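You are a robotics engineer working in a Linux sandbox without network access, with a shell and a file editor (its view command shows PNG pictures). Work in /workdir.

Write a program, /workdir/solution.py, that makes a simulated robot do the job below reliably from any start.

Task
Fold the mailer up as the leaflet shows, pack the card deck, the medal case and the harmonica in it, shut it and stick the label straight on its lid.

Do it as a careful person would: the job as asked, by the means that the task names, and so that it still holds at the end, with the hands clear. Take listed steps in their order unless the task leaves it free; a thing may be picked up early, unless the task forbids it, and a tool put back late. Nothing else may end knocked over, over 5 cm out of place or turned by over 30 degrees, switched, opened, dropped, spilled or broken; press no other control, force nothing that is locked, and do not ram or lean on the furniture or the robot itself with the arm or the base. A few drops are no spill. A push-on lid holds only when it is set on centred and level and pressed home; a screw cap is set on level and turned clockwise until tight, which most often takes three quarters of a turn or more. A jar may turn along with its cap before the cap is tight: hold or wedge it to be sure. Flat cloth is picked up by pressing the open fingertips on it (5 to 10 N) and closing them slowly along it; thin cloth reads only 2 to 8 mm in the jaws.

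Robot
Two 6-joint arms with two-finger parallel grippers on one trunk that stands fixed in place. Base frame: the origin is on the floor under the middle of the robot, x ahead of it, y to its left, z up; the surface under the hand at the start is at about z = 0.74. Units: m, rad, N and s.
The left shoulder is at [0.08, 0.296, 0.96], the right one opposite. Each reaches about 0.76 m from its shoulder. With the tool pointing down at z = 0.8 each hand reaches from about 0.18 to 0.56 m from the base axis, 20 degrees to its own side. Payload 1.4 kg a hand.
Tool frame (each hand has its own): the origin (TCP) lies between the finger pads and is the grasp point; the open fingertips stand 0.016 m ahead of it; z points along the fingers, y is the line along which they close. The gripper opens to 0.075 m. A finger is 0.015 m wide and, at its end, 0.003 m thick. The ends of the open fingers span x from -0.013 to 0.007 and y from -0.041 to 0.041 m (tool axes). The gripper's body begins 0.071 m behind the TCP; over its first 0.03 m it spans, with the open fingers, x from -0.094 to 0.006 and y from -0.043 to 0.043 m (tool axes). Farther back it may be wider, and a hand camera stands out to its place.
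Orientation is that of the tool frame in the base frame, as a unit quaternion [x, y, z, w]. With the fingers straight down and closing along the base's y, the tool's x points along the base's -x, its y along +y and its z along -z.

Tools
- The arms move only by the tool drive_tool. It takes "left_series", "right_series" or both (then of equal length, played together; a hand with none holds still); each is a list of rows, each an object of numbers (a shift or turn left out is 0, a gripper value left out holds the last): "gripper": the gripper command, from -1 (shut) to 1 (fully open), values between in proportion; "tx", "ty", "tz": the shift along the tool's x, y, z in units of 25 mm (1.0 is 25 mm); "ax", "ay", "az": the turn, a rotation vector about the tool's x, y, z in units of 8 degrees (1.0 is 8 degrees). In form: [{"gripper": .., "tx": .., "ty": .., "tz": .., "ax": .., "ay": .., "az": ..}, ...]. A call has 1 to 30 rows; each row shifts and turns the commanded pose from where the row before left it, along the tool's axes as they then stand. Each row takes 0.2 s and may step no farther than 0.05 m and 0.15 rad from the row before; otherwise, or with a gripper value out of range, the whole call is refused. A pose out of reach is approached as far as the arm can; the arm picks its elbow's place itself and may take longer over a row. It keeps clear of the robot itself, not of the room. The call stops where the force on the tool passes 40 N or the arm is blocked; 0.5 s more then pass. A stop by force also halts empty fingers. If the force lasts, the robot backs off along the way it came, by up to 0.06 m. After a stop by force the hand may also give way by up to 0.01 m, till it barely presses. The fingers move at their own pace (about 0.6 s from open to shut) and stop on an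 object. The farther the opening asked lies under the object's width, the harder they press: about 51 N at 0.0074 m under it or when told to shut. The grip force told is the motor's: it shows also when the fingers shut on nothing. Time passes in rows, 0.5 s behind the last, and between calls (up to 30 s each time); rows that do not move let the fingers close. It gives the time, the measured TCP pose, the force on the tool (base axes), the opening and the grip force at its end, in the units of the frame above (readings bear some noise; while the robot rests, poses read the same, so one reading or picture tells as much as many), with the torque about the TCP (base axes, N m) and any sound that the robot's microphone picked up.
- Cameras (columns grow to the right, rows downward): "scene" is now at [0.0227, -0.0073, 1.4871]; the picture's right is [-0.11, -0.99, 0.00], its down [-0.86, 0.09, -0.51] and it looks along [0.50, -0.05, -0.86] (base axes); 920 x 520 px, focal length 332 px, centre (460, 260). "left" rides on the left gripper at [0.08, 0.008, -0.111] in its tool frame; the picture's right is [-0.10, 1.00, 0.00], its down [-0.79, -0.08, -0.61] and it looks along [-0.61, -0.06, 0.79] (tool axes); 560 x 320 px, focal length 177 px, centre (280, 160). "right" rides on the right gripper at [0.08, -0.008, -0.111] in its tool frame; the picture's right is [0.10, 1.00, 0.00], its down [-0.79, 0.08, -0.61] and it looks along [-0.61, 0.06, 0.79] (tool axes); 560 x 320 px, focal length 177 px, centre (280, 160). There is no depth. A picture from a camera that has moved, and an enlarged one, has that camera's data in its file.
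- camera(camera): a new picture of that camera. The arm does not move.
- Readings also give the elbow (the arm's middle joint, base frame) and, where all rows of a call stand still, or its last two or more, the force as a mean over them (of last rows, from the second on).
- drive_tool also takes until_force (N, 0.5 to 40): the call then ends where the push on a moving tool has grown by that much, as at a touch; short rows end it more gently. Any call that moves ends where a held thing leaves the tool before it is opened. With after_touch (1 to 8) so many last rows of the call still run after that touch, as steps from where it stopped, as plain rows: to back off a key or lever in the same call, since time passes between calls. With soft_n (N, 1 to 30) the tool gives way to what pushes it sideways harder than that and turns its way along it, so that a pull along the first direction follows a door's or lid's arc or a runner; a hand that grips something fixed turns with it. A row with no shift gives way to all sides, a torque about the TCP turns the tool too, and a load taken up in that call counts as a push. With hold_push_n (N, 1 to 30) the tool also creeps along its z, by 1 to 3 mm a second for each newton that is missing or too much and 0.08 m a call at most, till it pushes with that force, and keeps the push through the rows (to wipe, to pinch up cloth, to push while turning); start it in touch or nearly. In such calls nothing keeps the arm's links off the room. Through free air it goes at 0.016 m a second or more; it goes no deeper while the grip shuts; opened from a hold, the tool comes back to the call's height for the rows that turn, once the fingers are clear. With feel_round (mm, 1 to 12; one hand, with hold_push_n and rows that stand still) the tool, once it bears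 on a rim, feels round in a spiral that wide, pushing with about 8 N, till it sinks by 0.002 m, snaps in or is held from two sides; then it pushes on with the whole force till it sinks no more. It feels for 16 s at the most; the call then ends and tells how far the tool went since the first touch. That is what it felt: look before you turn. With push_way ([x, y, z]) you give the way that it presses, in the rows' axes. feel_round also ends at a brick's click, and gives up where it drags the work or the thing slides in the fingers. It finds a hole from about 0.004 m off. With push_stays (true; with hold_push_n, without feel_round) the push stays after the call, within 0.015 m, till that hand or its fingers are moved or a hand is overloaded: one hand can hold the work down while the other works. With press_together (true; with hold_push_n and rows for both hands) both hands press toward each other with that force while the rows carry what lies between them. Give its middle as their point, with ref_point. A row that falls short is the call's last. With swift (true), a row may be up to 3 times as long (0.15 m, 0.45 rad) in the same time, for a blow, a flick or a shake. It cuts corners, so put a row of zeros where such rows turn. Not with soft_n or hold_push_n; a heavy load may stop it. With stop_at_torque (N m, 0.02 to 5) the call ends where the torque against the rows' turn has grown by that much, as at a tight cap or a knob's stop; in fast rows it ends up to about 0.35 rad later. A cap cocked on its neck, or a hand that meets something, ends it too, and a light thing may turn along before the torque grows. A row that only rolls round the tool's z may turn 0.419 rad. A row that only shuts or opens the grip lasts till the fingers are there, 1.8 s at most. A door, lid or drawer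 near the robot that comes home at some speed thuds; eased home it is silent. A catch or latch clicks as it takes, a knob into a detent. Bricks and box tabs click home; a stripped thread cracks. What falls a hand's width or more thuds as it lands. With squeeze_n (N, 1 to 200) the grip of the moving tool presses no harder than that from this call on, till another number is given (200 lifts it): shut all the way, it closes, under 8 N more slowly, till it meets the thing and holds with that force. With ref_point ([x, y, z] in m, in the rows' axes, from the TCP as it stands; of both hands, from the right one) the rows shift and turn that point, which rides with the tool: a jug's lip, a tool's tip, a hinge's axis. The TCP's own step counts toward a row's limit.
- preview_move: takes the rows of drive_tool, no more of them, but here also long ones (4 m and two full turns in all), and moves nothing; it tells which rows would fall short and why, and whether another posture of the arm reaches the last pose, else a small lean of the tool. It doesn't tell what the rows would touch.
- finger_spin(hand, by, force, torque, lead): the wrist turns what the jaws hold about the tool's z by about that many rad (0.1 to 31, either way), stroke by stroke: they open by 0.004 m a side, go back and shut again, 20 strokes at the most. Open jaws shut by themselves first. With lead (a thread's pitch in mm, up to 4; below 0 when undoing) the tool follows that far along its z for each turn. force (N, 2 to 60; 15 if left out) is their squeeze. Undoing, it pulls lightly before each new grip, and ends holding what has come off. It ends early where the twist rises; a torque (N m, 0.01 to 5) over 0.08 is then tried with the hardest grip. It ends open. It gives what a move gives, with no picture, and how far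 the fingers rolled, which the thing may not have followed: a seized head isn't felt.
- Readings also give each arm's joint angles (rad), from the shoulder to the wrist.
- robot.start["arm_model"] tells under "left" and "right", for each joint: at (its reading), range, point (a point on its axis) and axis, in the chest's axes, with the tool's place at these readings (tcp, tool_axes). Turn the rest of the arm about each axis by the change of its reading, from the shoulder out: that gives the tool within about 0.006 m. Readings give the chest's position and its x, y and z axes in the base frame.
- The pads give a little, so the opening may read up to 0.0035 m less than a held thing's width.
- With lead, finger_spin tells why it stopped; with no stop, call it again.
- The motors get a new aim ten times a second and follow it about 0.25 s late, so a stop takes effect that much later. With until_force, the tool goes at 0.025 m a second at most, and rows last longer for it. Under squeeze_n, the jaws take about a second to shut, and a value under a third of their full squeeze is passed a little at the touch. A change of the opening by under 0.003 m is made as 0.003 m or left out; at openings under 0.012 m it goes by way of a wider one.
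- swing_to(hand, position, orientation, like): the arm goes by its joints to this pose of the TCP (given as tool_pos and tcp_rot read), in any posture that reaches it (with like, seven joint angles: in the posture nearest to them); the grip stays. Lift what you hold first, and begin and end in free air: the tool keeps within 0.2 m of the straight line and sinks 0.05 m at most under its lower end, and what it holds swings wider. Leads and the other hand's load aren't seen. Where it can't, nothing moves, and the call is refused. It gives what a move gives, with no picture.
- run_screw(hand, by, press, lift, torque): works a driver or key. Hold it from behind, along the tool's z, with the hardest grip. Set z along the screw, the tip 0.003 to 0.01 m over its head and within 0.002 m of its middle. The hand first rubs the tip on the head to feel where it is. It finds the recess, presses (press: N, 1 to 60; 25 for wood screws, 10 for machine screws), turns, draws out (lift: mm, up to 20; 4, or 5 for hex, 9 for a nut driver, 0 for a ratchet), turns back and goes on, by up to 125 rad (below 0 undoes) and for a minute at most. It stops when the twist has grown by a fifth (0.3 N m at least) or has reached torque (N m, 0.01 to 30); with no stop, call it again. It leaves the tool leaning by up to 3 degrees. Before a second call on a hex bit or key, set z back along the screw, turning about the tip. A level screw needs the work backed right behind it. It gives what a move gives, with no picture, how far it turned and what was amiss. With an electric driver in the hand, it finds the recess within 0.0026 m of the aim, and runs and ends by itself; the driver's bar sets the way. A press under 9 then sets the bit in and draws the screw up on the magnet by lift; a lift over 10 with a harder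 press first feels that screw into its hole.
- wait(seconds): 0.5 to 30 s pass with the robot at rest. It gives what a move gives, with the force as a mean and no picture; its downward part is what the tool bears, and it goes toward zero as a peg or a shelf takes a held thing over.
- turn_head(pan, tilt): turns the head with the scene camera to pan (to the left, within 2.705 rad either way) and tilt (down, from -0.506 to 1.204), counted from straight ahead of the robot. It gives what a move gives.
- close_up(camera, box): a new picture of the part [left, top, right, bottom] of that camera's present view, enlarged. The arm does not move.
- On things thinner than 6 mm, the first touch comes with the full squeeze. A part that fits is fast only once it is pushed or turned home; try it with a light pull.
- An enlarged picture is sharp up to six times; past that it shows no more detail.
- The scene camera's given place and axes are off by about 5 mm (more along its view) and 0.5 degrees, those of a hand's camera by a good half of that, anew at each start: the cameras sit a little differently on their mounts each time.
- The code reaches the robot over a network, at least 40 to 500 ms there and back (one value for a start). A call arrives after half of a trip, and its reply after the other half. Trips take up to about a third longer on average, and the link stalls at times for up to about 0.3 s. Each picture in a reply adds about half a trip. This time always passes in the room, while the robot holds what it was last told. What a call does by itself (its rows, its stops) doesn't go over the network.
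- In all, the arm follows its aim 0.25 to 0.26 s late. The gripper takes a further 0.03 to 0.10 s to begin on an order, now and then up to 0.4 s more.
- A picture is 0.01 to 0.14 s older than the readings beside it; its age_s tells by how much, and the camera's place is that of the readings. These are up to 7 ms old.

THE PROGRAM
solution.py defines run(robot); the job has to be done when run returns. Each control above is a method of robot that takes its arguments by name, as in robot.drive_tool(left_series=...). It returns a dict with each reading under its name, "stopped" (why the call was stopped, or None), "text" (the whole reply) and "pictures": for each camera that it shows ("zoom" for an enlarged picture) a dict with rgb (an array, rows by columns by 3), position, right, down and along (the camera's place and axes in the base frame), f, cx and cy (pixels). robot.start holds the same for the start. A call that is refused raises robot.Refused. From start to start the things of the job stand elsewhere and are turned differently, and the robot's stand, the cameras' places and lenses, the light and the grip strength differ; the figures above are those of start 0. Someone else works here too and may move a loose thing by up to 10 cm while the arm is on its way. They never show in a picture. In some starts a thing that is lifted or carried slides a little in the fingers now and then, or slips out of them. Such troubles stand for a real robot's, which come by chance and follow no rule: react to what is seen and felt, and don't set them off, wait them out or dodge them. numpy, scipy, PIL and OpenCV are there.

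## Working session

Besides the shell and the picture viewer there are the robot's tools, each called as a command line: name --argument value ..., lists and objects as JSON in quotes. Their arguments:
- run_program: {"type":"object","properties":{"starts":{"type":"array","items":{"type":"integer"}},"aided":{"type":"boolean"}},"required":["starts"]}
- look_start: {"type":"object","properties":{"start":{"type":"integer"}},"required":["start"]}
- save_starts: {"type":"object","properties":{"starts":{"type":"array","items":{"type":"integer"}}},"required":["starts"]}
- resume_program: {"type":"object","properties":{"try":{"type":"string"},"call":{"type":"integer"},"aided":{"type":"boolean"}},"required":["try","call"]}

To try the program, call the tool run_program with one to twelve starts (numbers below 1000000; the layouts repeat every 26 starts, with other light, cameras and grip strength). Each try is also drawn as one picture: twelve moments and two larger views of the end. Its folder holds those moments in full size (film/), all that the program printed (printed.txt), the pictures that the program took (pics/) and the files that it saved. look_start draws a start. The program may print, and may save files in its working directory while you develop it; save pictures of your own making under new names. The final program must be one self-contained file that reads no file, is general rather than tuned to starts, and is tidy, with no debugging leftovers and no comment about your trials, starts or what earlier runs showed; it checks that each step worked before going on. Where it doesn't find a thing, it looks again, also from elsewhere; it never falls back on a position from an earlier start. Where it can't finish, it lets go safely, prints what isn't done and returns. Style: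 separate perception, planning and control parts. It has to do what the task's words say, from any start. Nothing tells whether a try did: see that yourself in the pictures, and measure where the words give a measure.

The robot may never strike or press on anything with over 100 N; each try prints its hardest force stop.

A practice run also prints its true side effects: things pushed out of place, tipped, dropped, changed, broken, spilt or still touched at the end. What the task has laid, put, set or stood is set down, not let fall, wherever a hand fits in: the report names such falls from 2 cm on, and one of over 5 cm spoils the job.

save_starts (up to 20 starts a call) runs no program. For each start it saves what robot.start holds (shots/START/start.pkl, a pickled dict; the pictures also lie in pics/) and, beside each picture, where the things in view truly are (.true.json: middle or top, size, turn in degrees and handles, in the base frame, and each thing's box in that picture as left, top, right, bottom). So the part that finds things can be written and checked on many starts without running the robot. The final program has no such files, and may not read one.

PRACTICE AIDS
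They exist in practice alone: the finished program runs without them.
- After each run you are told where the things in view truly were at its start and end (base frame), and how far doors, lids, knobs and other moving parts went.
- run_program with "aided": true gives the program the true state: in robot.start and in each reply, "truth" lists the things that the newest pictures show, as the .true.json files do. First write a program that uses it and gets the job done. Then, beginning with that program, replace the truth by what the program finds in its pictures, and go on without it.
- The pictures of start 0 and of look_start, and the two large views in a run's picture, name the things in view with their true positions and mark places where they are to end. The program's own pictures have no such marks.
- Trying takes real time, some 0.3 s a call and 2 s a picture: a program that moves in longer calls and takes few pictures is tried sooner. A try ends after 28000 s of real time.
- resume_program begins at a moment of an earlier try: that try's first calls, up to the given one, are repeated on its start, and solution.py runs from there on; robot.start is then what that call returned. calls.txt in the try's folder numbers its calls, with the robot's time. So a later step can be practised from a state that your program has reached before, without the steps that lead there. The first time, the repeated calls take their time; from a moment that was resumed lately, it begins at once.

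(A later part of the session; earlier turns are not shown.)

```bash
cd /workdir && cat exp/prim.py
```

```text
YIELD = 1.2
def scoop(m, crease, panel, edge, steps, camera, tilt=0, opening=.04, moment=.22, skew=0):
    """steps: (angle, lean, depth, axial force)"""
    path = []; P = PANELS[crease]; inward = -(m.frames()[P.parent][:3, :3] @ P.outward)
    for angle, lean, depth, axial in steps:
        F = m.folded({crease: angle}).frames(); T = F[panel]; R = F[crease][:3, :3]
        corner = place(T, [*edge, -CARD / 2]); along, normal = R @ P.outward, R @ EZ
        lever = (corner - place(F[crease], P.hinge)) @ along
        z = leaning(inward, lean); A = turned(normal, skew) @ aimed(z, camera) @ turned(EY, -tilt)
        tip = corner + z * depth if lean + angle < 90 else corner - along * depth
        path.append(Waypoint(A, tip, fingertip(A, -inward, opening) + EX * .005 * np.clip(tilt / 10, -1, 1), opening, normal * moment * min(1, angle / 14) / lever - along * axial))
    return path
def ramp(rows, step=8):
    rows = np.array(rows, float); a = np.linspace(rows[0, 0], rows[-1, 0], int(abs(rows[-1, 0] - rows[0, 0]) / step) + 2)
    return np.array([np.interp(a, rows[:, 0], rows[:, j]) for j in range(rows.shape[1])]).T

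def poking(hand, points, lean=20):
    out = unit((points - hand.arm.base) * [1, 1, 0])
    return aimed(leaning(out, lean), -out)

def plan_drag(room, m, goal, edge_x=.2):
    turn = wrap(goal.yaw - m.yaw); n = int(max(abs(turn) / 5, np.hypot(goal.x - m.x, goal.y - m.y) / .02)) + 1
    stages = [m.moved(m.x + (goal.x - m.x) * t, m.y + (goal.y - m.y) * t, m.yaw + turn * t) for t in np.linspace(0, 1, n + 1)]
    grid = np.array([(x, y, 0) for x in np.arange(-.225, .23, .045) for y in np.arange(-.12, .31, .04)])
    F = m.frames(); flat = [k for k in PANELS if F[k][2, 2] > .998 and F[k][2, 3] < TABLE_Z + .02]
    spots = grid[np.min([PANELS[k].outside(grid) for k in flat], 0) < -.014]
    tracks = np.stack([place(s.pose, spots) for s in stages], 1)
    lasts, wrists = {}, {}
    for side, hand in room.hands.items():
        A = poking(hand, tracks); q, slack = hand.arm.reach(frame(A, tracks - A @ TIP).reshape(-1, 4, 4))
        q = q.reshape(len(spots), -1, 6); ok = (slack.reshape(len(spots), -1) > .3) & (tracks[..., 0] > edge_x + .015)
        for k, s in enumerate(stages):
            live = ok[:, :k + 1].all(1)
            if live.any():
                g = room.gaps(side, q[live, k], 0, mailer=s, skip=flat + ['arm']); g.pop('table')
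                ok[live, k] = np.min([np.minimum(*p) for p in g.values()], 0) > .015
        lasts[side] = np.cumprod(ok, 1).sum(1) - 1; wrists[side] = q
    pairs = [(min(lasts['left'][i], lasts['right'][j]), np.linalg.norm(spots[i] - spots[j]), i, j) for i in range(len(spots)) for j in range(len(spots))]
    for last, span, i, j in sorted((p for p in pairs if p[0] > 0 and p[1] > .28), key=lambda p: (-p[0], -p[1])):
        if all(np.minimum(*room.gaps('left', wrists['left'][i, k], 0, skip=['mailer'], other=(wrists['right'][j, k], 0))['arm']) > .035 for k in (0, last // 2, last)):
            return {'left': tracks[i, :last + 1], 'right': tracks[j, :last + 1]}, last == n

def drag(b, goal, N=8, mu=.55):
    for attempt in range(6):
        m = b.m
        if np.hypot(m.x - goal.x, m.y - goal.y) < .015 and abs(wrap(m.yaw - goal.yaw)) < 6: return
        tracks, whole = plan_drag(b.room, m, goal)
        log('   check drag', whole, {s: (np.round(t[0], 2), np.round(t[-1], 2)) for s, t in tracks.items()})
        W = {s: [Waypoint(poking(b.hands[s], p), p, opening=0, force=-N * EZ + mu * N * d) for p, d in zip(t, unit(np.r_[[[0, 0, 0]], np.diff(t, axis=0)]))] for s, t in tracks.items()}
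        for s in SIDES: b.travel(s, W[s][0].but(.025 * EZ, force=0 * EZ))
        b.c.follow(.008, **{s: [W[s][0].but(force=0 * EZ), W[s][0]] for s in SIDES})
        for s in SIDES: b.st(s, 'down')
        b.c.follow(.012, **W)
        for s in SIDES: b.st(s, 'dragged')
        b.c.follow(.008, **{s: [W[s][-1].but(force=-N * EZ), W[s][-1].but(force=0 * EZ), W[s][-1].but(.04 * EZ, force=0 * EZ)] for s in SIDES})
        b.look('drag')
        if 'DRY' in globals(): b.room.mailer = m.moved(goal.x, goal.y, goal.yaw); return

def park(b, side):
    p = np.array([.25, .33 * -SIGN[side], .92]); h = b.hands[side]
    b.travel(side, Waypoint(poking(h, p, 10), p))
def press(b, side, w):
    free = w.but(force=0 * EZ); b.travel(side, free.but(-.025 * w.axes[:, 2])); b.c.move(side, free, w, pace=.012); b.st(side, 'hold')
def release(b, side, back=.04):
    h = b.hands[side]; w = h.goal.but(target=place(h.pose, h.goal.point), force=0 * EZ)
    b.c.move(side, w.but(.003 * EZ), w.but(-back * w.axes[:, 2]), pace=.012)
def assume(b, **a):
    if 'DRY' in globals(): b.room.mailer = b.m.folded({k.replace('_', ' '): v for k, v in a.items()})
def dry_look(b):
    if 'DRY' in globals(): b.look = lambda *a, **k: None

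def flat_panels(m): 
    F = m.frames(); return [k for k in PANELS if F[k][2, 2] > .998 and F[k][2, 3] < TABLE_Z + .02]
def plan_hold(room, side, spots, states, others=(), N=20):
    arm = room.hands[side].arm
    A = np.array([aimed(leaning(turned(EZ, d) @ EX, l), turned(EZ, d + r) @ EX) for l in (10, 20, 30, 40) for d in range(0, 360, 20) for r in range(0, 360, 30)])
    A, P = np.tile(A, (len(spots), 1, 1)), np.repeat(spots, len(A), 0)
    q, slack = arm.reach(frame(A, P - A @ TIP)); keep = slack > .15; A, P, q, slack = A[keep], P[keep], q[keep], slack[keep]
    give = -arm.jacobian(q, TIP)[:, 2] / JOINT_STIFFNESS; F = np.minimum(N, .2 / abs(give).max(1)); qc = q + give * F[:, None]
    score = np.minimum(np.minimum(slack, arm.solve(arm.tool(qc))[1]) * .08, .025)
    def tighten(gaps):
        nonlocal A, P, q, qc, score, F
        for name, (f, r) in gaps.items(): score = np.minimum(score, r if name == 'table' else np.minimum(f + .008, r))
        keep = np.argsort(-score - F * .0005)[:max(60, len(score) // 2)]; A, P, q, qc, score, F = A[keep], P[keep], q[keep], qc[keep], score[keep], F[keep]
    tighten(room.gaps(side, q, 0, skip=['mailer', 'arm']))
    g = room.gaps(side, qc, 0, skip=['mailer', 'arm']); tighten({k: g[k] for k in ('platform', 'trunk')})
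    for s in states: tighten({'m': room.gaps(side, q, 0, mailer=s, skip=flat_panels(s) + ['arm'])['mailer']})
    for o in others:
        tighten({'a': room.gaps(side, q, 0, skip=['mailer'], other=o)['arm']}); tighten({'a': room.gaps(side, qc, 0, skip=['mailer'], other=o)['arm']})
    k = np.argmax(score + F * .0005 - .004 * A[:, 2, 2] - .001 * abs(q[:, 5]))
    log('   check holdplan', side, len(A), 'score %.3f F %.0f' % (score[k], F[k]), np.round(A[k][:, 2], 2), np.round(q[k], 2), mm(place(inverse(states[0].pose), P[k])))
    if score[k] < .015: log('   check   why', {n: mm(np.min(v)) for n, v in room.gaps(side, qc[k], 0, skip=['mailer', 'arm']).items() if n in ('platform', 'trunk')}, [mm(room.gaps(side, q[k], 0, mailer=s, skip=flat_panels(s) + ['arm'])['mailer']).tolist() for s in states], [[mm(np.min(room.gaps(side, x[k], 0, skip=['mailer'], other=o)['arm'])) for x in (q, qc)] for o in others])
    return Waypoint(A[k], P[k], opening=0, force=-F[k] * EZ)
def postures(b, side, path, n=5):
    path = [path[int(i)] for i in np.linspace(0, len(path) - 1, n)]; q, push = b.hands[side].motor_aims(path)
    return [(a, w.opening or 0) for a, w in zip(q + push, path)]

def flick(b, P, path, out, N=0, pace=.01, gap=.006):
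    c = b.c; w = path[0].but(force=0 * EZ); h = b.hands[P]; N = np.linalg.norm(path[0].force); push = unit(path[0].force)
    b.travel(P, w.but(out * gap + .012 * EZ))
    c.move(P, w.but(out * gap), w.but(out * gap, force=-3 * EZ), pace=.006)
    dz = -h.miss()[2] * EZ; w = w.but(dz)
    c.move(P, w.but(force=-3 * EZ + push * 5.5), w.but(force=-.5 * EZ + push * N), pace=.006); b.st(P, 'push')
    dz = dz - out * (h.miss() @ out)
    c.move(P, *[p.but(dz) for p in path[1:]], pace=pace); b.st(P, 'lift')
    return dz

def shove(m, crease, panel, rows, camera, step=5, moment=.22):
    """Shut fingers on the outer face. rows: angle, lean, tilt, x, y (edge point), depth, share of the moment"""
    path, states = [], []; P = PANELS[crease]; inward = -(m.frames()[P.parent][:3, :3] @ P.outward)
    for angle, lean, tilt, x, y, depth, share in ramp(rows, step):
        s = m.folded({crease: angle}); F = s.frames(); T = F[panel]; R = F[crease][:3, :3]
        corner = place(T, [x, y, -CARD / 2]); along, normal = R @ P.outward, R @ EZ
        A = aimed(leaning(inward, lean), camera) @ turned(EY, -tilt)
        tip = corner + leaning(inward, lean - 17) * depth if lean - 17 + angle < 90 else corner - along * depth
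        lever = (tip - place(F[crease], P.hinge)) @ along
        path.append(Waypoint(A, tip, fingertip(A, inward, .006) + EX * .005 * np.clip(tilt / 10, -1, 1), 0, normal * moment * share / lever)); states.append(s)
    return path, states

def stroke(m, crease, panel, edge, rows, camera, step=4, opening=.04, moment=.22):
    """rows: angle, lean, depth, axial, tilt, skew"""
    return [scoop(m, crease, panel, edge, [s[:4]], camera, s[4], opening, moment, s[5])[0] for s in ramp(rows, step)]
def slack_off(b, P, way):
    w = b.hands[P].goal.but(force=0 * EZ); b.c.move(P, w, w.but(way), pace=.015)
def edge_height(m, panel, E): return place(m.frames()[panel], [*E, -CARD / 2])[2] - TABLE_Z
def lift_path(m, crease, panel, E, rows, cam, side=0, step=4, opening=.04):
    return [w.but(force=w.force + m.way(1, 0, 0) * side * r[3]) for w, r in zip(stroke(m, crease, panel, E, rows, cam, step, opening), ramp(rows, step))]
def back_off(b, P, path, out):
    back = [w.but(force=0 * EZ) for w in path[::-1]][:int(len(path) * .7):2]
    b.c.move(P, *back, back[-1].but(out * .03 + .03 * EZ), pace=.02)
def raise_wall(b, crease, P, panel, E, camera, tilt, skew, N, spots, top, side=0):
    m0 = b.m
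    c = b.c; H = OTHER[P]; s = np.sign(E[1]); see = dict(half=.2, at=(0, .04 * s + .03, .06)); key = crease.replace(' ', '_')
    for attempt in range(6):
        m = b.m; a = m.angles[crease]; out = m.way(0, s, 0); cam = m.way(*camera); h = edge_height(m, panel, E)
        if a > 25: break
        assert abs(m.yaw - m0.yaw) < 5 and attempt < 4
        flat = h < .009; d = 0 if flat else min(.016, (h - .003) * 1.1); lean = 10 if flat else 24
        rows = [(a, lean, d, N, tilt, skew), (max(a + 5, 20), lean, d, N, tilt, skew), (35, 24, d, N * .8, tilt, skew), (45, 28, d, N * .5, tilt, skew), (62, 28, .018, 0, tilt, skew * .8), (top, 28, .018, 0, tilt, skew * .3)]
        path = lift_path(m, crease, panel, E, rows, cam, side); log('--- raise', crease, flat); b.check(P, *path)
        if attempt == 0 and spots: press(b, H, plan_hold(b.room, H, [m.point(*p, .0015) for p in spots], [m.folded({crease: x}) for x in np.linspace(top, a, 4)], postures(b, P, path), 18))
        if flat: flick(b, P, path, out, N)
        else:
            w = path[0].but(force=0 * EZ); b.travel(P, w.but(out * .025 + .003 * EZ)); c.move(P, w.but(out * .012), w); b.st(P, 'under')
            c.move(P, *path, pace=.012); b.st(P, 'end')
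        b.look(**see); b.st(H); back_off(b, P, path, out); b.look('rest', **see, need={crease: 35}); assume(b, **{key: top * .55 - 5})
    if spots: release(b, H)
    b.save(crease[:4] + 'up')
def overfold(b, crease, P, panel, camera, rows, spots):
    c = b.c; H = OTHER[P]; s = np.sign(rows[0][4]); see = dict(half=.2, at=(0, .04 * s + .03, .06)); key = crease.replace(' ', '_')
    m = b.m; a = m.angles[crease]; out = m.way(0, s, 0); top = rows[-1][0]
    path, states = shove(m, crease, panel, [(a, *rows[0][1:])] + [r for r in rows[1:] if r[0] > a + 5], m.way(*camera))
    log('--- over', crease); b.check2(P, path, states)
    if spots: press(b, H, plan_hold(b.room, H, [m.point(*p, .0015) for p in spots], [m.folded({crease: x}) for x in np.linspace(top, a, 4)], postures(b, P, path), 16))
    w = path[0].but(force=0 * EZ); b.travel(P, w.but(out * .025 + .003 * EZ)); c.move(P, w); b.st(P, 'under')
    c.move(P, *path, pace=.015); b.st(P, 'end'); c.wait(20); b.st(H); back_off(b, P, path, out); release(b, H)
    b.look('rest', **see, need={crease: 88}); assume(b, **{key: 88}); b.save(crease[:4] + 'over')

def pinch_way(m, side, x, tilt, camera, depth=.012, force=0):
    F = m.frames()['front wall']; A = aimed(F[:3, 1], m.way(camera, 0, 0)) @ turned(EY, -tilt)
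    return Waypoint(A, place(F, [x, -.1315 + depth, 0]), 0 * EZ, 0, -force * EZ)
def plan_pinch(b, side, states, others=None, xs=(.03, .05, .07)):
    best = None; s = SIGN[side]
    for x in xs:
        for camera in (s, -s):
            for tilt in (-30, -15, 0, 15, 30, 40):
                score = .03
                for m in states:
                    w = pinch_way(m, side, s * x, tilt, camera, force=10); q, slack = b.hands[side].arm.reach(w.pose)
                    qc = sum(b.hands[side].motor_aims([w]))[0]
                    g = b.room.gaps(side, q, .03, mailer=m, skip=['arm', 'front wall'])
                    score = min(score, slack * .08, min(min(v) for v in g.values()), *(b.room.robot_margin(side, a, others or []) for a in (q, qc)))
                score += .0001 * tilt * camera * s + .05 * x
                if best is None or score > best[0]: best = (score, s * x, tilt, camera)
    log('   check pinch', side, best); return best[1:]
def pinch(b, side, grip, upright=88, force=10):
    m = b.m; w = pinch_way(m, side, *grip).but(opening=.03)
    b.travel(side, w.but(-.045 * w.axes[:, 2])); b.c.move(side, w, pace=.012); b.c.move(side, *[w.but(opening=0)] * 4)
    b.room.mailer = m = m.folded({'front wall': upright}); b.c.move(side, pinch_way(m, side, *grip), pinch_way(m, side, *grip, force=force), pace=.01); b.st(side, 'pinch')
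def unpinch(b, side):
    h = b.hands[side]; w = h.goal.but(force=0 * EZ); b.c.move(side, w, *[w.but(opening=.03)] * 3, w.but(-.05 * w.axes[:, 2], opening=.03), pace=.012)
def slide_box(b, side, grip, goal):
    m = b.m; turn = wrap(goal[2] - m.yaw); n = int(max(abs(turn) / 4, np.hypot(goal[0] - m.x, goal[1] - m.y) / .015)) + 1
    stages = [m.moved(m.x + (goal[0] - m.x) * t, m.y + (goal[1] - m.y) * t, m.yaw + turn * t) for t in np.linspace(0, 1, n + 1)]
    b.c.move(side, *[pinch_way(s, side, *grip) for s in stages], pace=.012); b.room.mailer = stages[-1]
def sweep(m, crease, at, angles, moment, rest=None, extra=lambda a: {}):
    out = []; P = PANELS[crease]; rest = angles[0] if rest is None else rest
    for a in angles:
        s = m.folded({crease: a, **extra(a)}); F = s.frames()[crease]; lever = (np.array([*at, 0]) - P.hinge) @ P.outward
        out.append(Touch(place(F, [*at, -CARD / 2]), F[:3, 2], F[:3, 2] * moment / lever * np.clip((a - rest) / 25, 0, 1), s))
    return out
def fold_ear(b, name, top=135, hold=10):
    P = name.split()[0]; m = b.m; wall = PANELS[name].parent; a = m.angles[name]; sy = 1 if wall == 'back wall' else -1
    w0 = m.angles[wall]; extra = (lambda x: {wall: np.interp(x, [0, 90, 140], [w0, w0 + 3, w0 + 4])}) if sy > 0 else (lambda x: {})
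    T = sweep(m, name, (SIGN[P] * .139, sy * .074), np.r_[a - 18, np.linspace(a, top, 19)], .075, a - 5, extra); T[0].mailer = m
< truncated lines 196-197 >
    log('   check ear', name, 'margin %.3f' % margin, 't %.1f' % (time.time() - t0), [np.round(I @ w.axes[:, 2], 1).tolist() for w in path[::10]], [np.round(I @ w.axes[:, 0], 1).tolist() for w in path[::10]])
    b.travel(P, path[0]); b.c.move(P, *path, pace=.01); b.st(P, 'ear end'); b.look(half=.12, at=(SIGN[P] * .09, sy * .03, .04), need={name: top})
    if hold: b.c.wait(hold)
    w = path[len(path) // 3].but(force=0 * EZ)
    b.c.move(P, *[p.but(force=0 * EZ) for p in path[:len(path) // 3:-2]], w, w.but(-.03 * w.axes[:, 2] + .02 * EZ), pace=.015)
    b.look('rest', half=.15, at=(SIGN[P] * .06, 0, .04), need={name: 80}); assume(b, **{name: 80})

def stroke2(m, shares, panel, reach, rows, camera, opening, moment, step=5):
    """rows: angle, lean, tilt, skew, across, depth, axial, share; reach = flat distance of the edge along the first crease's outward"""
    crease = next(iter(shares)); P = PANELS[crease]; inward = -(m.frames()[P.parent][:3, :3] @ P.outward); path, states = [], []
    for angle, lean, tilt, skew, across, depth, axial, share in ramp(rows, step):
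        s = m.folded({n: angle * k for n, k in shares.items()}); F = s.frames(); T = F[panel]; axis = F[crease][:3, :3] @ P.axis
        corner = place(T, P.outward * reach + np.abs(P.axis) * across - EZ * CARD / 2); face = lean - (0 if opening else 17)
        tip = corner + leaning(inward, face) * depth if face + angle < 90 else corner - T[:3, :3] @ P.outward * depth
        chord = (tip if face + angle >= 90 else corner) - place(F[crease], P.hinge); chord -= axis * (chord @ axis); normal = np.cross(axis, unit(chord))
        A = turned(normal, skew) @ aimed(leaning(inward, lean), camera) @ turned(EY, -tilt)
        point = (fingertip(A, -inward, opening) if opening else fingertip(A, inward, .006)) + EX * .005 * np.clip(tilt / 10, -1, 1)
        path.append(Waypoint(A, tip, point, opening, normal * moment * share / np.linalg.norm(chord) - unit(chord) * axial)); states.append(s)
    return path, states
def play_stroke(b, P, path, out, flat=False, hold=0, see={}):
    if flat: flick(b, P, path, out)
    else:
        w = path[0].but(force=0 * EZ); b.travel(P, w.but(out * .02 + .005 * EZ)); b.c.move(P, w.but(out * .008), w); b.c.move(P, *path, pace=.012); b.st(P, 'end')
    b.look(**see)
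    if hold: b.c.wait(hold)
    back_off(b, P, path, out); b.look('rest', **see)
def side_prefold(b, P):
    s = SIGN[P]; m = b.m; out = m.way(s, 0, 0); cam = m.way(0, -1, 0); see = dict(half=.13, at=(s * .14, 0, .03))
    top, inner, outer = (P + n for n in (' wall top', ' inner wall', ' outer wall')); sh = {top: .55, inner: .45}; total = lambda: b.m.angles[top] + b.m.angles[inner]
    for k in range(3):
        a = total(); m = b.m
        if a > 25: break
        h = edge_height(m, inner, (s * .2487, 0)); flat = h < .008; d = 0 if flat else min(.016, h - .003); lean = 12 if flat else 24; N = 4.5
        path, st = stroke2(m, sh, inner, .2487, [(a, lean, 0, 0, 0, d, N, 0), (a + 22, lean, 0, 0, 0, d, N, 1), (45, 26, 0, 0, 0, d, N * .6, 1), (62, 28, 0, 0, 0, .016, 1.5, 1), (105, 28, 0, 0, 0, .016, 1, 1)], cam, .04, .11, 4)
        b.check2(P, path, st, 'flick'); play_stroke(b, P, path, out, flat, 0, see); assume(b, **{top: 25, inner: 20})
    a = total(); m = b.m
    path, st = stroke2(m, sh, inner, .2487, [(a, 35, 0, 0, 0, .018, 0, 0), (80, 32, 0, 0, 0, .018, 0, .8), (150, 28, 0, 0, 0, .022, 0, 1.2), (182, 25, 0, 0, 0, .025, 0, 2)], cam, 0, .11)
    b.check2(P, path, st, 'prefold'); play_stroke(b, P, path, out, False, 20, see); assume(b, **{top: 58, inner: 48})
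def side_raise(b, P):
    s = SIGN[P]; m = b.m; out = m.way(s, 0, 0); cam = m.way(0, -1, 0); see = dict(half=.13, at=(s * .12, 0, .03)); outer = P + ' outer wall'
    path, st = stroke2(m, {outer: 1}, outer, .176, [(0, 45, 15, 0, 0, 0, 3, 0), (14, 45, 15, 0, 0, 0, 3, 1), (40, 45, 20, 0, 0, .004, 2, 1), (62, 45, 25, 0, 0, .018, 0, 1), (90, 40, 25, 0, 0, .018, 0, 1.3), (91, 40, 25, 0, 0, .018, 0, 2)], cam, 0, .13)
    b.check2(P, path, st, 'outer'); play_stroke(b, P, path, out, False, 15, see); assume(b, **{outer: 50})

def side_state(m, P, theta, phi): return m.folded({P + ' outer wall': theta, P + ' wall top': phi * .5, P + ' inner wall': phi * .5})
def side_stroke(m, P, rows, y=0, tilt=26, opening=.026):
    """rows: theta+phi, theta, lean, depth, axial, normal force"""
    s = SIGN[P]; inward = m.way(-s, 0, 0); cam = m.way(0, -1, 0); path, states = [], []
    for alpha, theta, lean, depth, axial, f in ramp(rows, 4):
        st = side_state(m, P, theta, alpha - theta); T = st.frames()[P + ' inner wall']
        corner = place(T, [s * .2487, y, -CARD / 2]); along = T[:3, 0] * s
        tip = corner + leaning(inward, lean) * depth if lean + alpha < 90 else corner - along * depth
        A = aimed(leaning(inward, lean), cam) @ turned(EY, -tilt)
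        path.append(Waypoint(A, tip, fingertip(A, -inward, opening) + EX * .005 * np.clip(tilt / 10, -1, 1), opening, T[:3, 2] * f - along * axial)); states.append(st)
    return path, states
def side_up(b, P, top=215):
    s = SIGN[P]; see = dict(half=.13, at=(s * .11, 0, .04)); inner = P + ' inner wall'
    for k in range(3):
        m = b.m; out = m.way(s, 0, 0); th = m.angles[P + ' outer wall']; a = th + m.angles[P + ' wall top'] + m.angles[inner]
        if a > 95: return
        h = edge_height(m, inner, (s * .2487, 0)); flat = h < .008; d = 0 if flat else min(.016, h - .003); lean = 10 if flat else 24; N = 4.5
        rows = [(a, th, lean, d, N, 0)] + [r for r in [(25, 12, lean, d, N, 1), (45, 27, 24, d, N * .5, 1), (62, 43, 28, .018, 0, 1.1), (110, 90, 28, .018, 0, 1.3), (130, 90, 28, .018, 0, 2), (180, 90, 25, .022, 0, 2.2), (top, 90, 18, .025, -1, 2.5)] if r[0] > a + 5]
        path, st = side_stroke(m, P, rows); b.check2(P, path, st, 'side'); b.check(P, *path)
        n = len(path) * 4 // 10
        if flat: dz = flick(b, P, path[:n], out)
        else:
            w = path[0].but(force=0 * EZ); b.travel(P, w.but(out * .02 + .005 * EZ)); b.c.move(P, w.but(out * .008), w); b.c.move(P, *path[:n], pace=.012)
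        b.look('part', **see)
        for part in np.array_split(np.arange(n, len(path)), 4):
            b.c.move(P, *[path[i] for i in part], pace=.012); b.st(P, 'nom %d' % sum(st[part[-1]].angles[P + x] for x in (' outer wall', ' wall top', ' inner wall'))); b.look(**see)
        b.c.wait(15); b.st(OTHER[P])
        back = [w.but(force=0 * EZ) for w in path[::-1]][:int(len(path) * .5):2]
        b.c.move(P, *back, back[-1].but(out * .03 + .03 * EZ), pace=.02); b.look('rest', **see)
        if 'DRY' in globals(): b.room.mailer = side_state(m, P, 48, 68)
def nut_path(m, P, theta0, phi0, y=.005, tilt=26):
    s = SIGN[P]; inward = m.way(-s, 0, 0); cam = m.way(0, -1, 0); path, states = [], []
    def add(st, outer, lean, opening):
        A = aimed(leaning(inward, lean), cam) @ turned(EY, -tilt)
        path.append(Waypoint(A, outer, fingertip(A, -inward, opening), opening)); states.append(st)
    for alpha, theta, gap, lift in ramp([(theta0 + phi0, theta0, .005, .007), (theta0 + phi0 + 8, theta0 + 8, 0, .007), (90 + phi0, 90, -.002, .006), (210, 90, -.002, 0)], 8):
        st = side_state(m, P, theta, alpha - theta); F = st.frames()
        outer = place(F[P + ' outer wall'], [s * .148, y, -CARD / 2 - gap]); inner = place(F[P + ' inner wall'], [s * .215, y, -CARD / 2 - lift])
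        d = inner - outer; add(st, outer, min(62, np.degrees(np.arctan2(d[2], d @ inward))), np.linalg.norm(d))
    for phi, z in ((130, .046), (140, .038), (150, .03), (158, .022), (165, .018)):
        d = np.radians(180 - phi); add(side_state(m, P, 90, phi), m.point(s * .098, y, z), 0, .0084 + (.074 - z) * np.tan(d) + .0015 / np.cos(d))
    return path, states
def nutcrack(b, P):
    s = SIGN[P]; m = b.m; see = dict(half=.13, at=(s * .11, 0, .04))
    path, st = nut_path(m, P, m.angles[P + ' outer wall'], m.angles[P + ' wall top'] + m.angles[P + ' inner wall'])
    b.check2(P, path, st, 'nut'); b.check(P, *path); log('   check', [(int(w.opening * 1e3), int(np.degrees(np.arccos(-w.axes[2, 2])))) for w in path])
    b.travel(P, path[0].but(-.045 * path[0].axes[:, 2]))
    for part in np.array_split(np.arange(len(path)), 6):
        b.c.move(P, *[path[i] for i in part], pace=.008); b.st(P, 'nom %d' % sum(st[part[-1]].angles[P + x] for x in (' outer wall', ' wall top', ' inner wall'))); b.look(**see)
        if b.m.angles[P + ' wall top'] < 25 and 'DRY' not in globals(): return
    w = path[-1].but(point=TIP, target=place(path[-1].pose, TIP))
    b.c.move(P, *[w.but(opening=.004)] * 5); b.st(P, 'squeezed'); b.look(**see)
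    b.c.move(P, *[w.but(opening=.013)] * 3); b.st(P, 'loose'); b.look(**see)
    b.c.move(P, *[w.but(opening=.035)] * 3, w.but(-.07 * w.axes[:, 2], opening=.035)); b.look('rest', **see)

def side_stroke2(m, P, rows, y=0, tilt=26):
    """rows: alpha, theta, top, lean, depth, axial, normal force, opening"""
    s = SIGN[P]; inward = m.way(-s, 0, 0); cam = m.way(0, -1, 0); path, states = [], []
    for alpha, theta, top, lean, depth, axial, f, opening in ramp(rows, 4):
        st = m.folded({P + ' outer wall': theta, P + ' wall top': top, P + ' inner wall': alpha - theta - top}); T = st.frames()[P + ' inner wall']
        corner = place(T, [s * .2487, y, -CARD / 2]); along = T[:3, 0] * s
        tip = corner + leaning(inward, lean) * depth if lean + alpha < 90 else corner - along * depth
        A = aimed(leaning(inward, lean), cam) @ turned(EY, -tilt); opening = round(opening / .004) * .004
        point = fingertip(A, -inward, opening + .006 * np.clip((alpha + lean - 150) / 60, 0, 1)) + EX * .005 * np.clip(tilt / 10, -1, 1)
        path.append(Waypoint(A, tip, point, opening, T[:3, 2] * f - along * axial)); states.append(st)
    return path, states
def total(m, P): return sum(m.angles[P + x] for x in (' outer wall', ' wall top', ' inner wall'))
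def side_roll(b, P):
    s = SIGN[P]; see = dict(half=.13, at=(s * .11, 0, .04)); inner = P + ' inner wall'
    for k in range(4):
        m = b.m; out = m.way(s, 0, 0); th = m.angles[P + ' outer wall']; a = total(m, P)
        h = edge_height(m, inner, (s * .2487, 0)); flat = h < .008; d = 0 if flat else min(.016, h - .003); lean = 10 if flat else 24; N = 5
        rows = [(a, th, m.angles[P + ' wall top'], lean, d, N, 0, .048)] + [r for r in [(25, 13, 6, lean, d, N, 1, .048), (45, 30, 8, 24, d + .005, N * .5, 1, .048), (62, 48, 8, 28, .042, 0, 1.3, .048), (104, 90, 8, 28, .042, 0, 1.5, .048), (120, 90, 20, 28, .042, 0, 4, .048), (188, 90, 86, 20, .042, 0, 5, .048),
            (205, 90, 88, 10, .042, -1, 5, .04), (230, 90, 88, -5, .04, -2, 5, .016), (255, 90, 86, -10, .03, -2, 5, .008), (270, 90, 90, -18, .025, -3, 6, .004)] if r[0] > a + 5]
        path, st = side_stroke2(m, P, rows); b.check2(P, path, st, 'side'); b.check(P, *path)
        A = np.array([total(x, P) for x in st]); n = np.argmax(A > 50)
        if flat: dz = flick(b, P, path[:n], out)
        else:
            w = path[0].but(force=0 * EZ); b.travel(P, w.but(out * .02 + .005 * EZ)); b.c.move(P, w.but(out * .008), w); b.c.move(P, *path[:n + 1], pace=.012)
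        b.look('part', **see, need={inner: 5})
        if total(b.m, P) > 25 or 'DRY' in globals(): break
    for upto in (120, 155, 188, 205, 230, 245, 258, 271):
        k = np.sum(A <= upto); b.c.move(P, *path[n:k], pace=.012); n = k; b.st(P, 'nom %d' % upto); b.look(**see)
        if upto == 188: b.c.wait(10); b.save('flat')
    w = path[-1]
    for f in (9, 12):
        b.c.move(P, w.but(force=out * f - EZ * f * .7)); b.st(P, 'force'); b.look(**see)
    b.st(OTHER[P]); w = w.but(force=0 * EZ)
    b.c.move(P, w, w.but(-out * .02), w.but(-out * .03 + .07 * EZ), pace=.012); b.look('rest', **see)
def straighten(b, P='left', hold=10):
    m = b.m; a = m.angles['back wall']; s = SIGN[P]; out = m.way(0, 1, 0)
    path, states = shove(m, 'back wall', P + ' lid wing', [(a - 8, 20, 30, s * .115, .23, .02, 0), (97, 20, 30, s * .115, .23, .02, .5)], m.way(s, 0, 0))
    b.check2(P, path, states); b.check(P, *path); b.travel(P, path[0]); b.c.move(P, *path, pace=.012); b.st(P, 'upright'); b.look(half=.2, at=(0, .06, .08), need={'back wall': 95})
    b.c.wait(hold); b.c.move(P, *[w.but(force=0 * EZ) for w in path[::-1]], pace=.012); b.look('rest', half=.2, at=(0, .06, .08), need={'back wall': 85})
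def straighten(b, P='left', hold=10):
    m = b.m; a = m.angles['back wall']; s = SIGN[P]; best = (None, -9)
    for panel, at in (('back wall', (.085, .1)), ('back wall', (.085, .12)), (P + ' lid wing', (.11, .16)), (P + ' lid wing', (.135, .19))):
        T = []
        for x in np.linspace(a - 10, 97, 7):
            st = m.folded({'back wall': x}); F = st.frames()[panel]
            T.append(Touch(place(F, [s * at[0], at[1], -CARD / 2]), F[:3, 2], F[:3, 2] * .08 / (at[1] - .059) * np.clip((x - a) / 15, 0, 1), st))
        path, margin = plan_pokes(b.room, P, T, keys=2); log('   check', panel, at, margin, path and np.round(inverse(m.pose)[:3, :3] @ path[0].axes[:, 2], 1))
        if margin > best[1]: best = (path, margin)
    path = best[0]; b.check(P, *path); b.travel(P, path[0]); b.c.move(P, *path, pace=.012); b.st(P, 'upright'); b.look(half=.2, at=(0, .06, .08), need={'back wall': 95})
    b.c.wait(hold); b.c.move(P, *[w.but(force=0 * EZ) for w in path[::-1]], pace=.012); b.look('rest', half=.2, at=(0, .06, .08), need={'back wall': 85})
def straighten(b, P='left', hold=10):
    m = b.m; s = SIGN[P]; ear = P + ' back ear'
    def grip(wall, angle, opening):
        F = m.folded({'back wall': wall, ear: angle}).frames()[ear]
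        return Waypoint(aimed(-F[:3, 1], F[:3, 0] * s) @ turned(EY, -36), place(F, [s * .132, .113, 0]), 0 * EZ, opening)
    w = grip(m.angles['back wall'], m.angles[ear], .026); end = grip(93, 92, 0); b.check(P, w, end)
    b.travel(P, w.but(-.04 * w.axes[:, 2])); b.c.move(P, w, *[w.but(opening=0)] * 3, end.but(force=m.way(0, -1, -1) * 1.5), pace=.01); b.st(P, 'upright'); b.look(half=.2, at=(0, .06, .08), need={'back wall': 95})
    b.c.wait(hold); w = grip(85, 88, 0); b.c.move(P, w, *[w.but(opening=.026)] * 3, w.but(-.05 * w.axes[:, 2], opening=.026), pace=.012); b.look('rest', half=.2, at=(0, .06, .08), need={'back wall': 85})
def plan_back_push(b, P, top=92, moment=.3):
    m = b.m; a = m.angles['back wall']; s = SIGN[P]; best = (None, -9)
    for panel, at in (('back wall', (.085, .1)), ('back wall', (.085, .12)), (P + ' back ear', (.11, .11)), (P + ' lid wing', (.11, .16))):
        T = []
        for x in np.linspace(a - 12, top, 7):
            st = m.folded({'back wall': x}); F = st.frames()[panel]
            T.append(Touch(place(F, [s * at[0], at[1], -CARD / 2]), F[:3, 2], F[:3, 2] * moment / (at[1] - .059) * np.clip((x - a) / 8, 0, 1), st))
        path, margin = plan_pokes(b.room, P, T, keys=2); log('   check', panel, at, margin, path and np.round(inverse(m.pose)[:3, :3] @ path[0].axes[:, 2], 1))
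        if margin > best[1]: best = (path, margin)
    return best[0]
```

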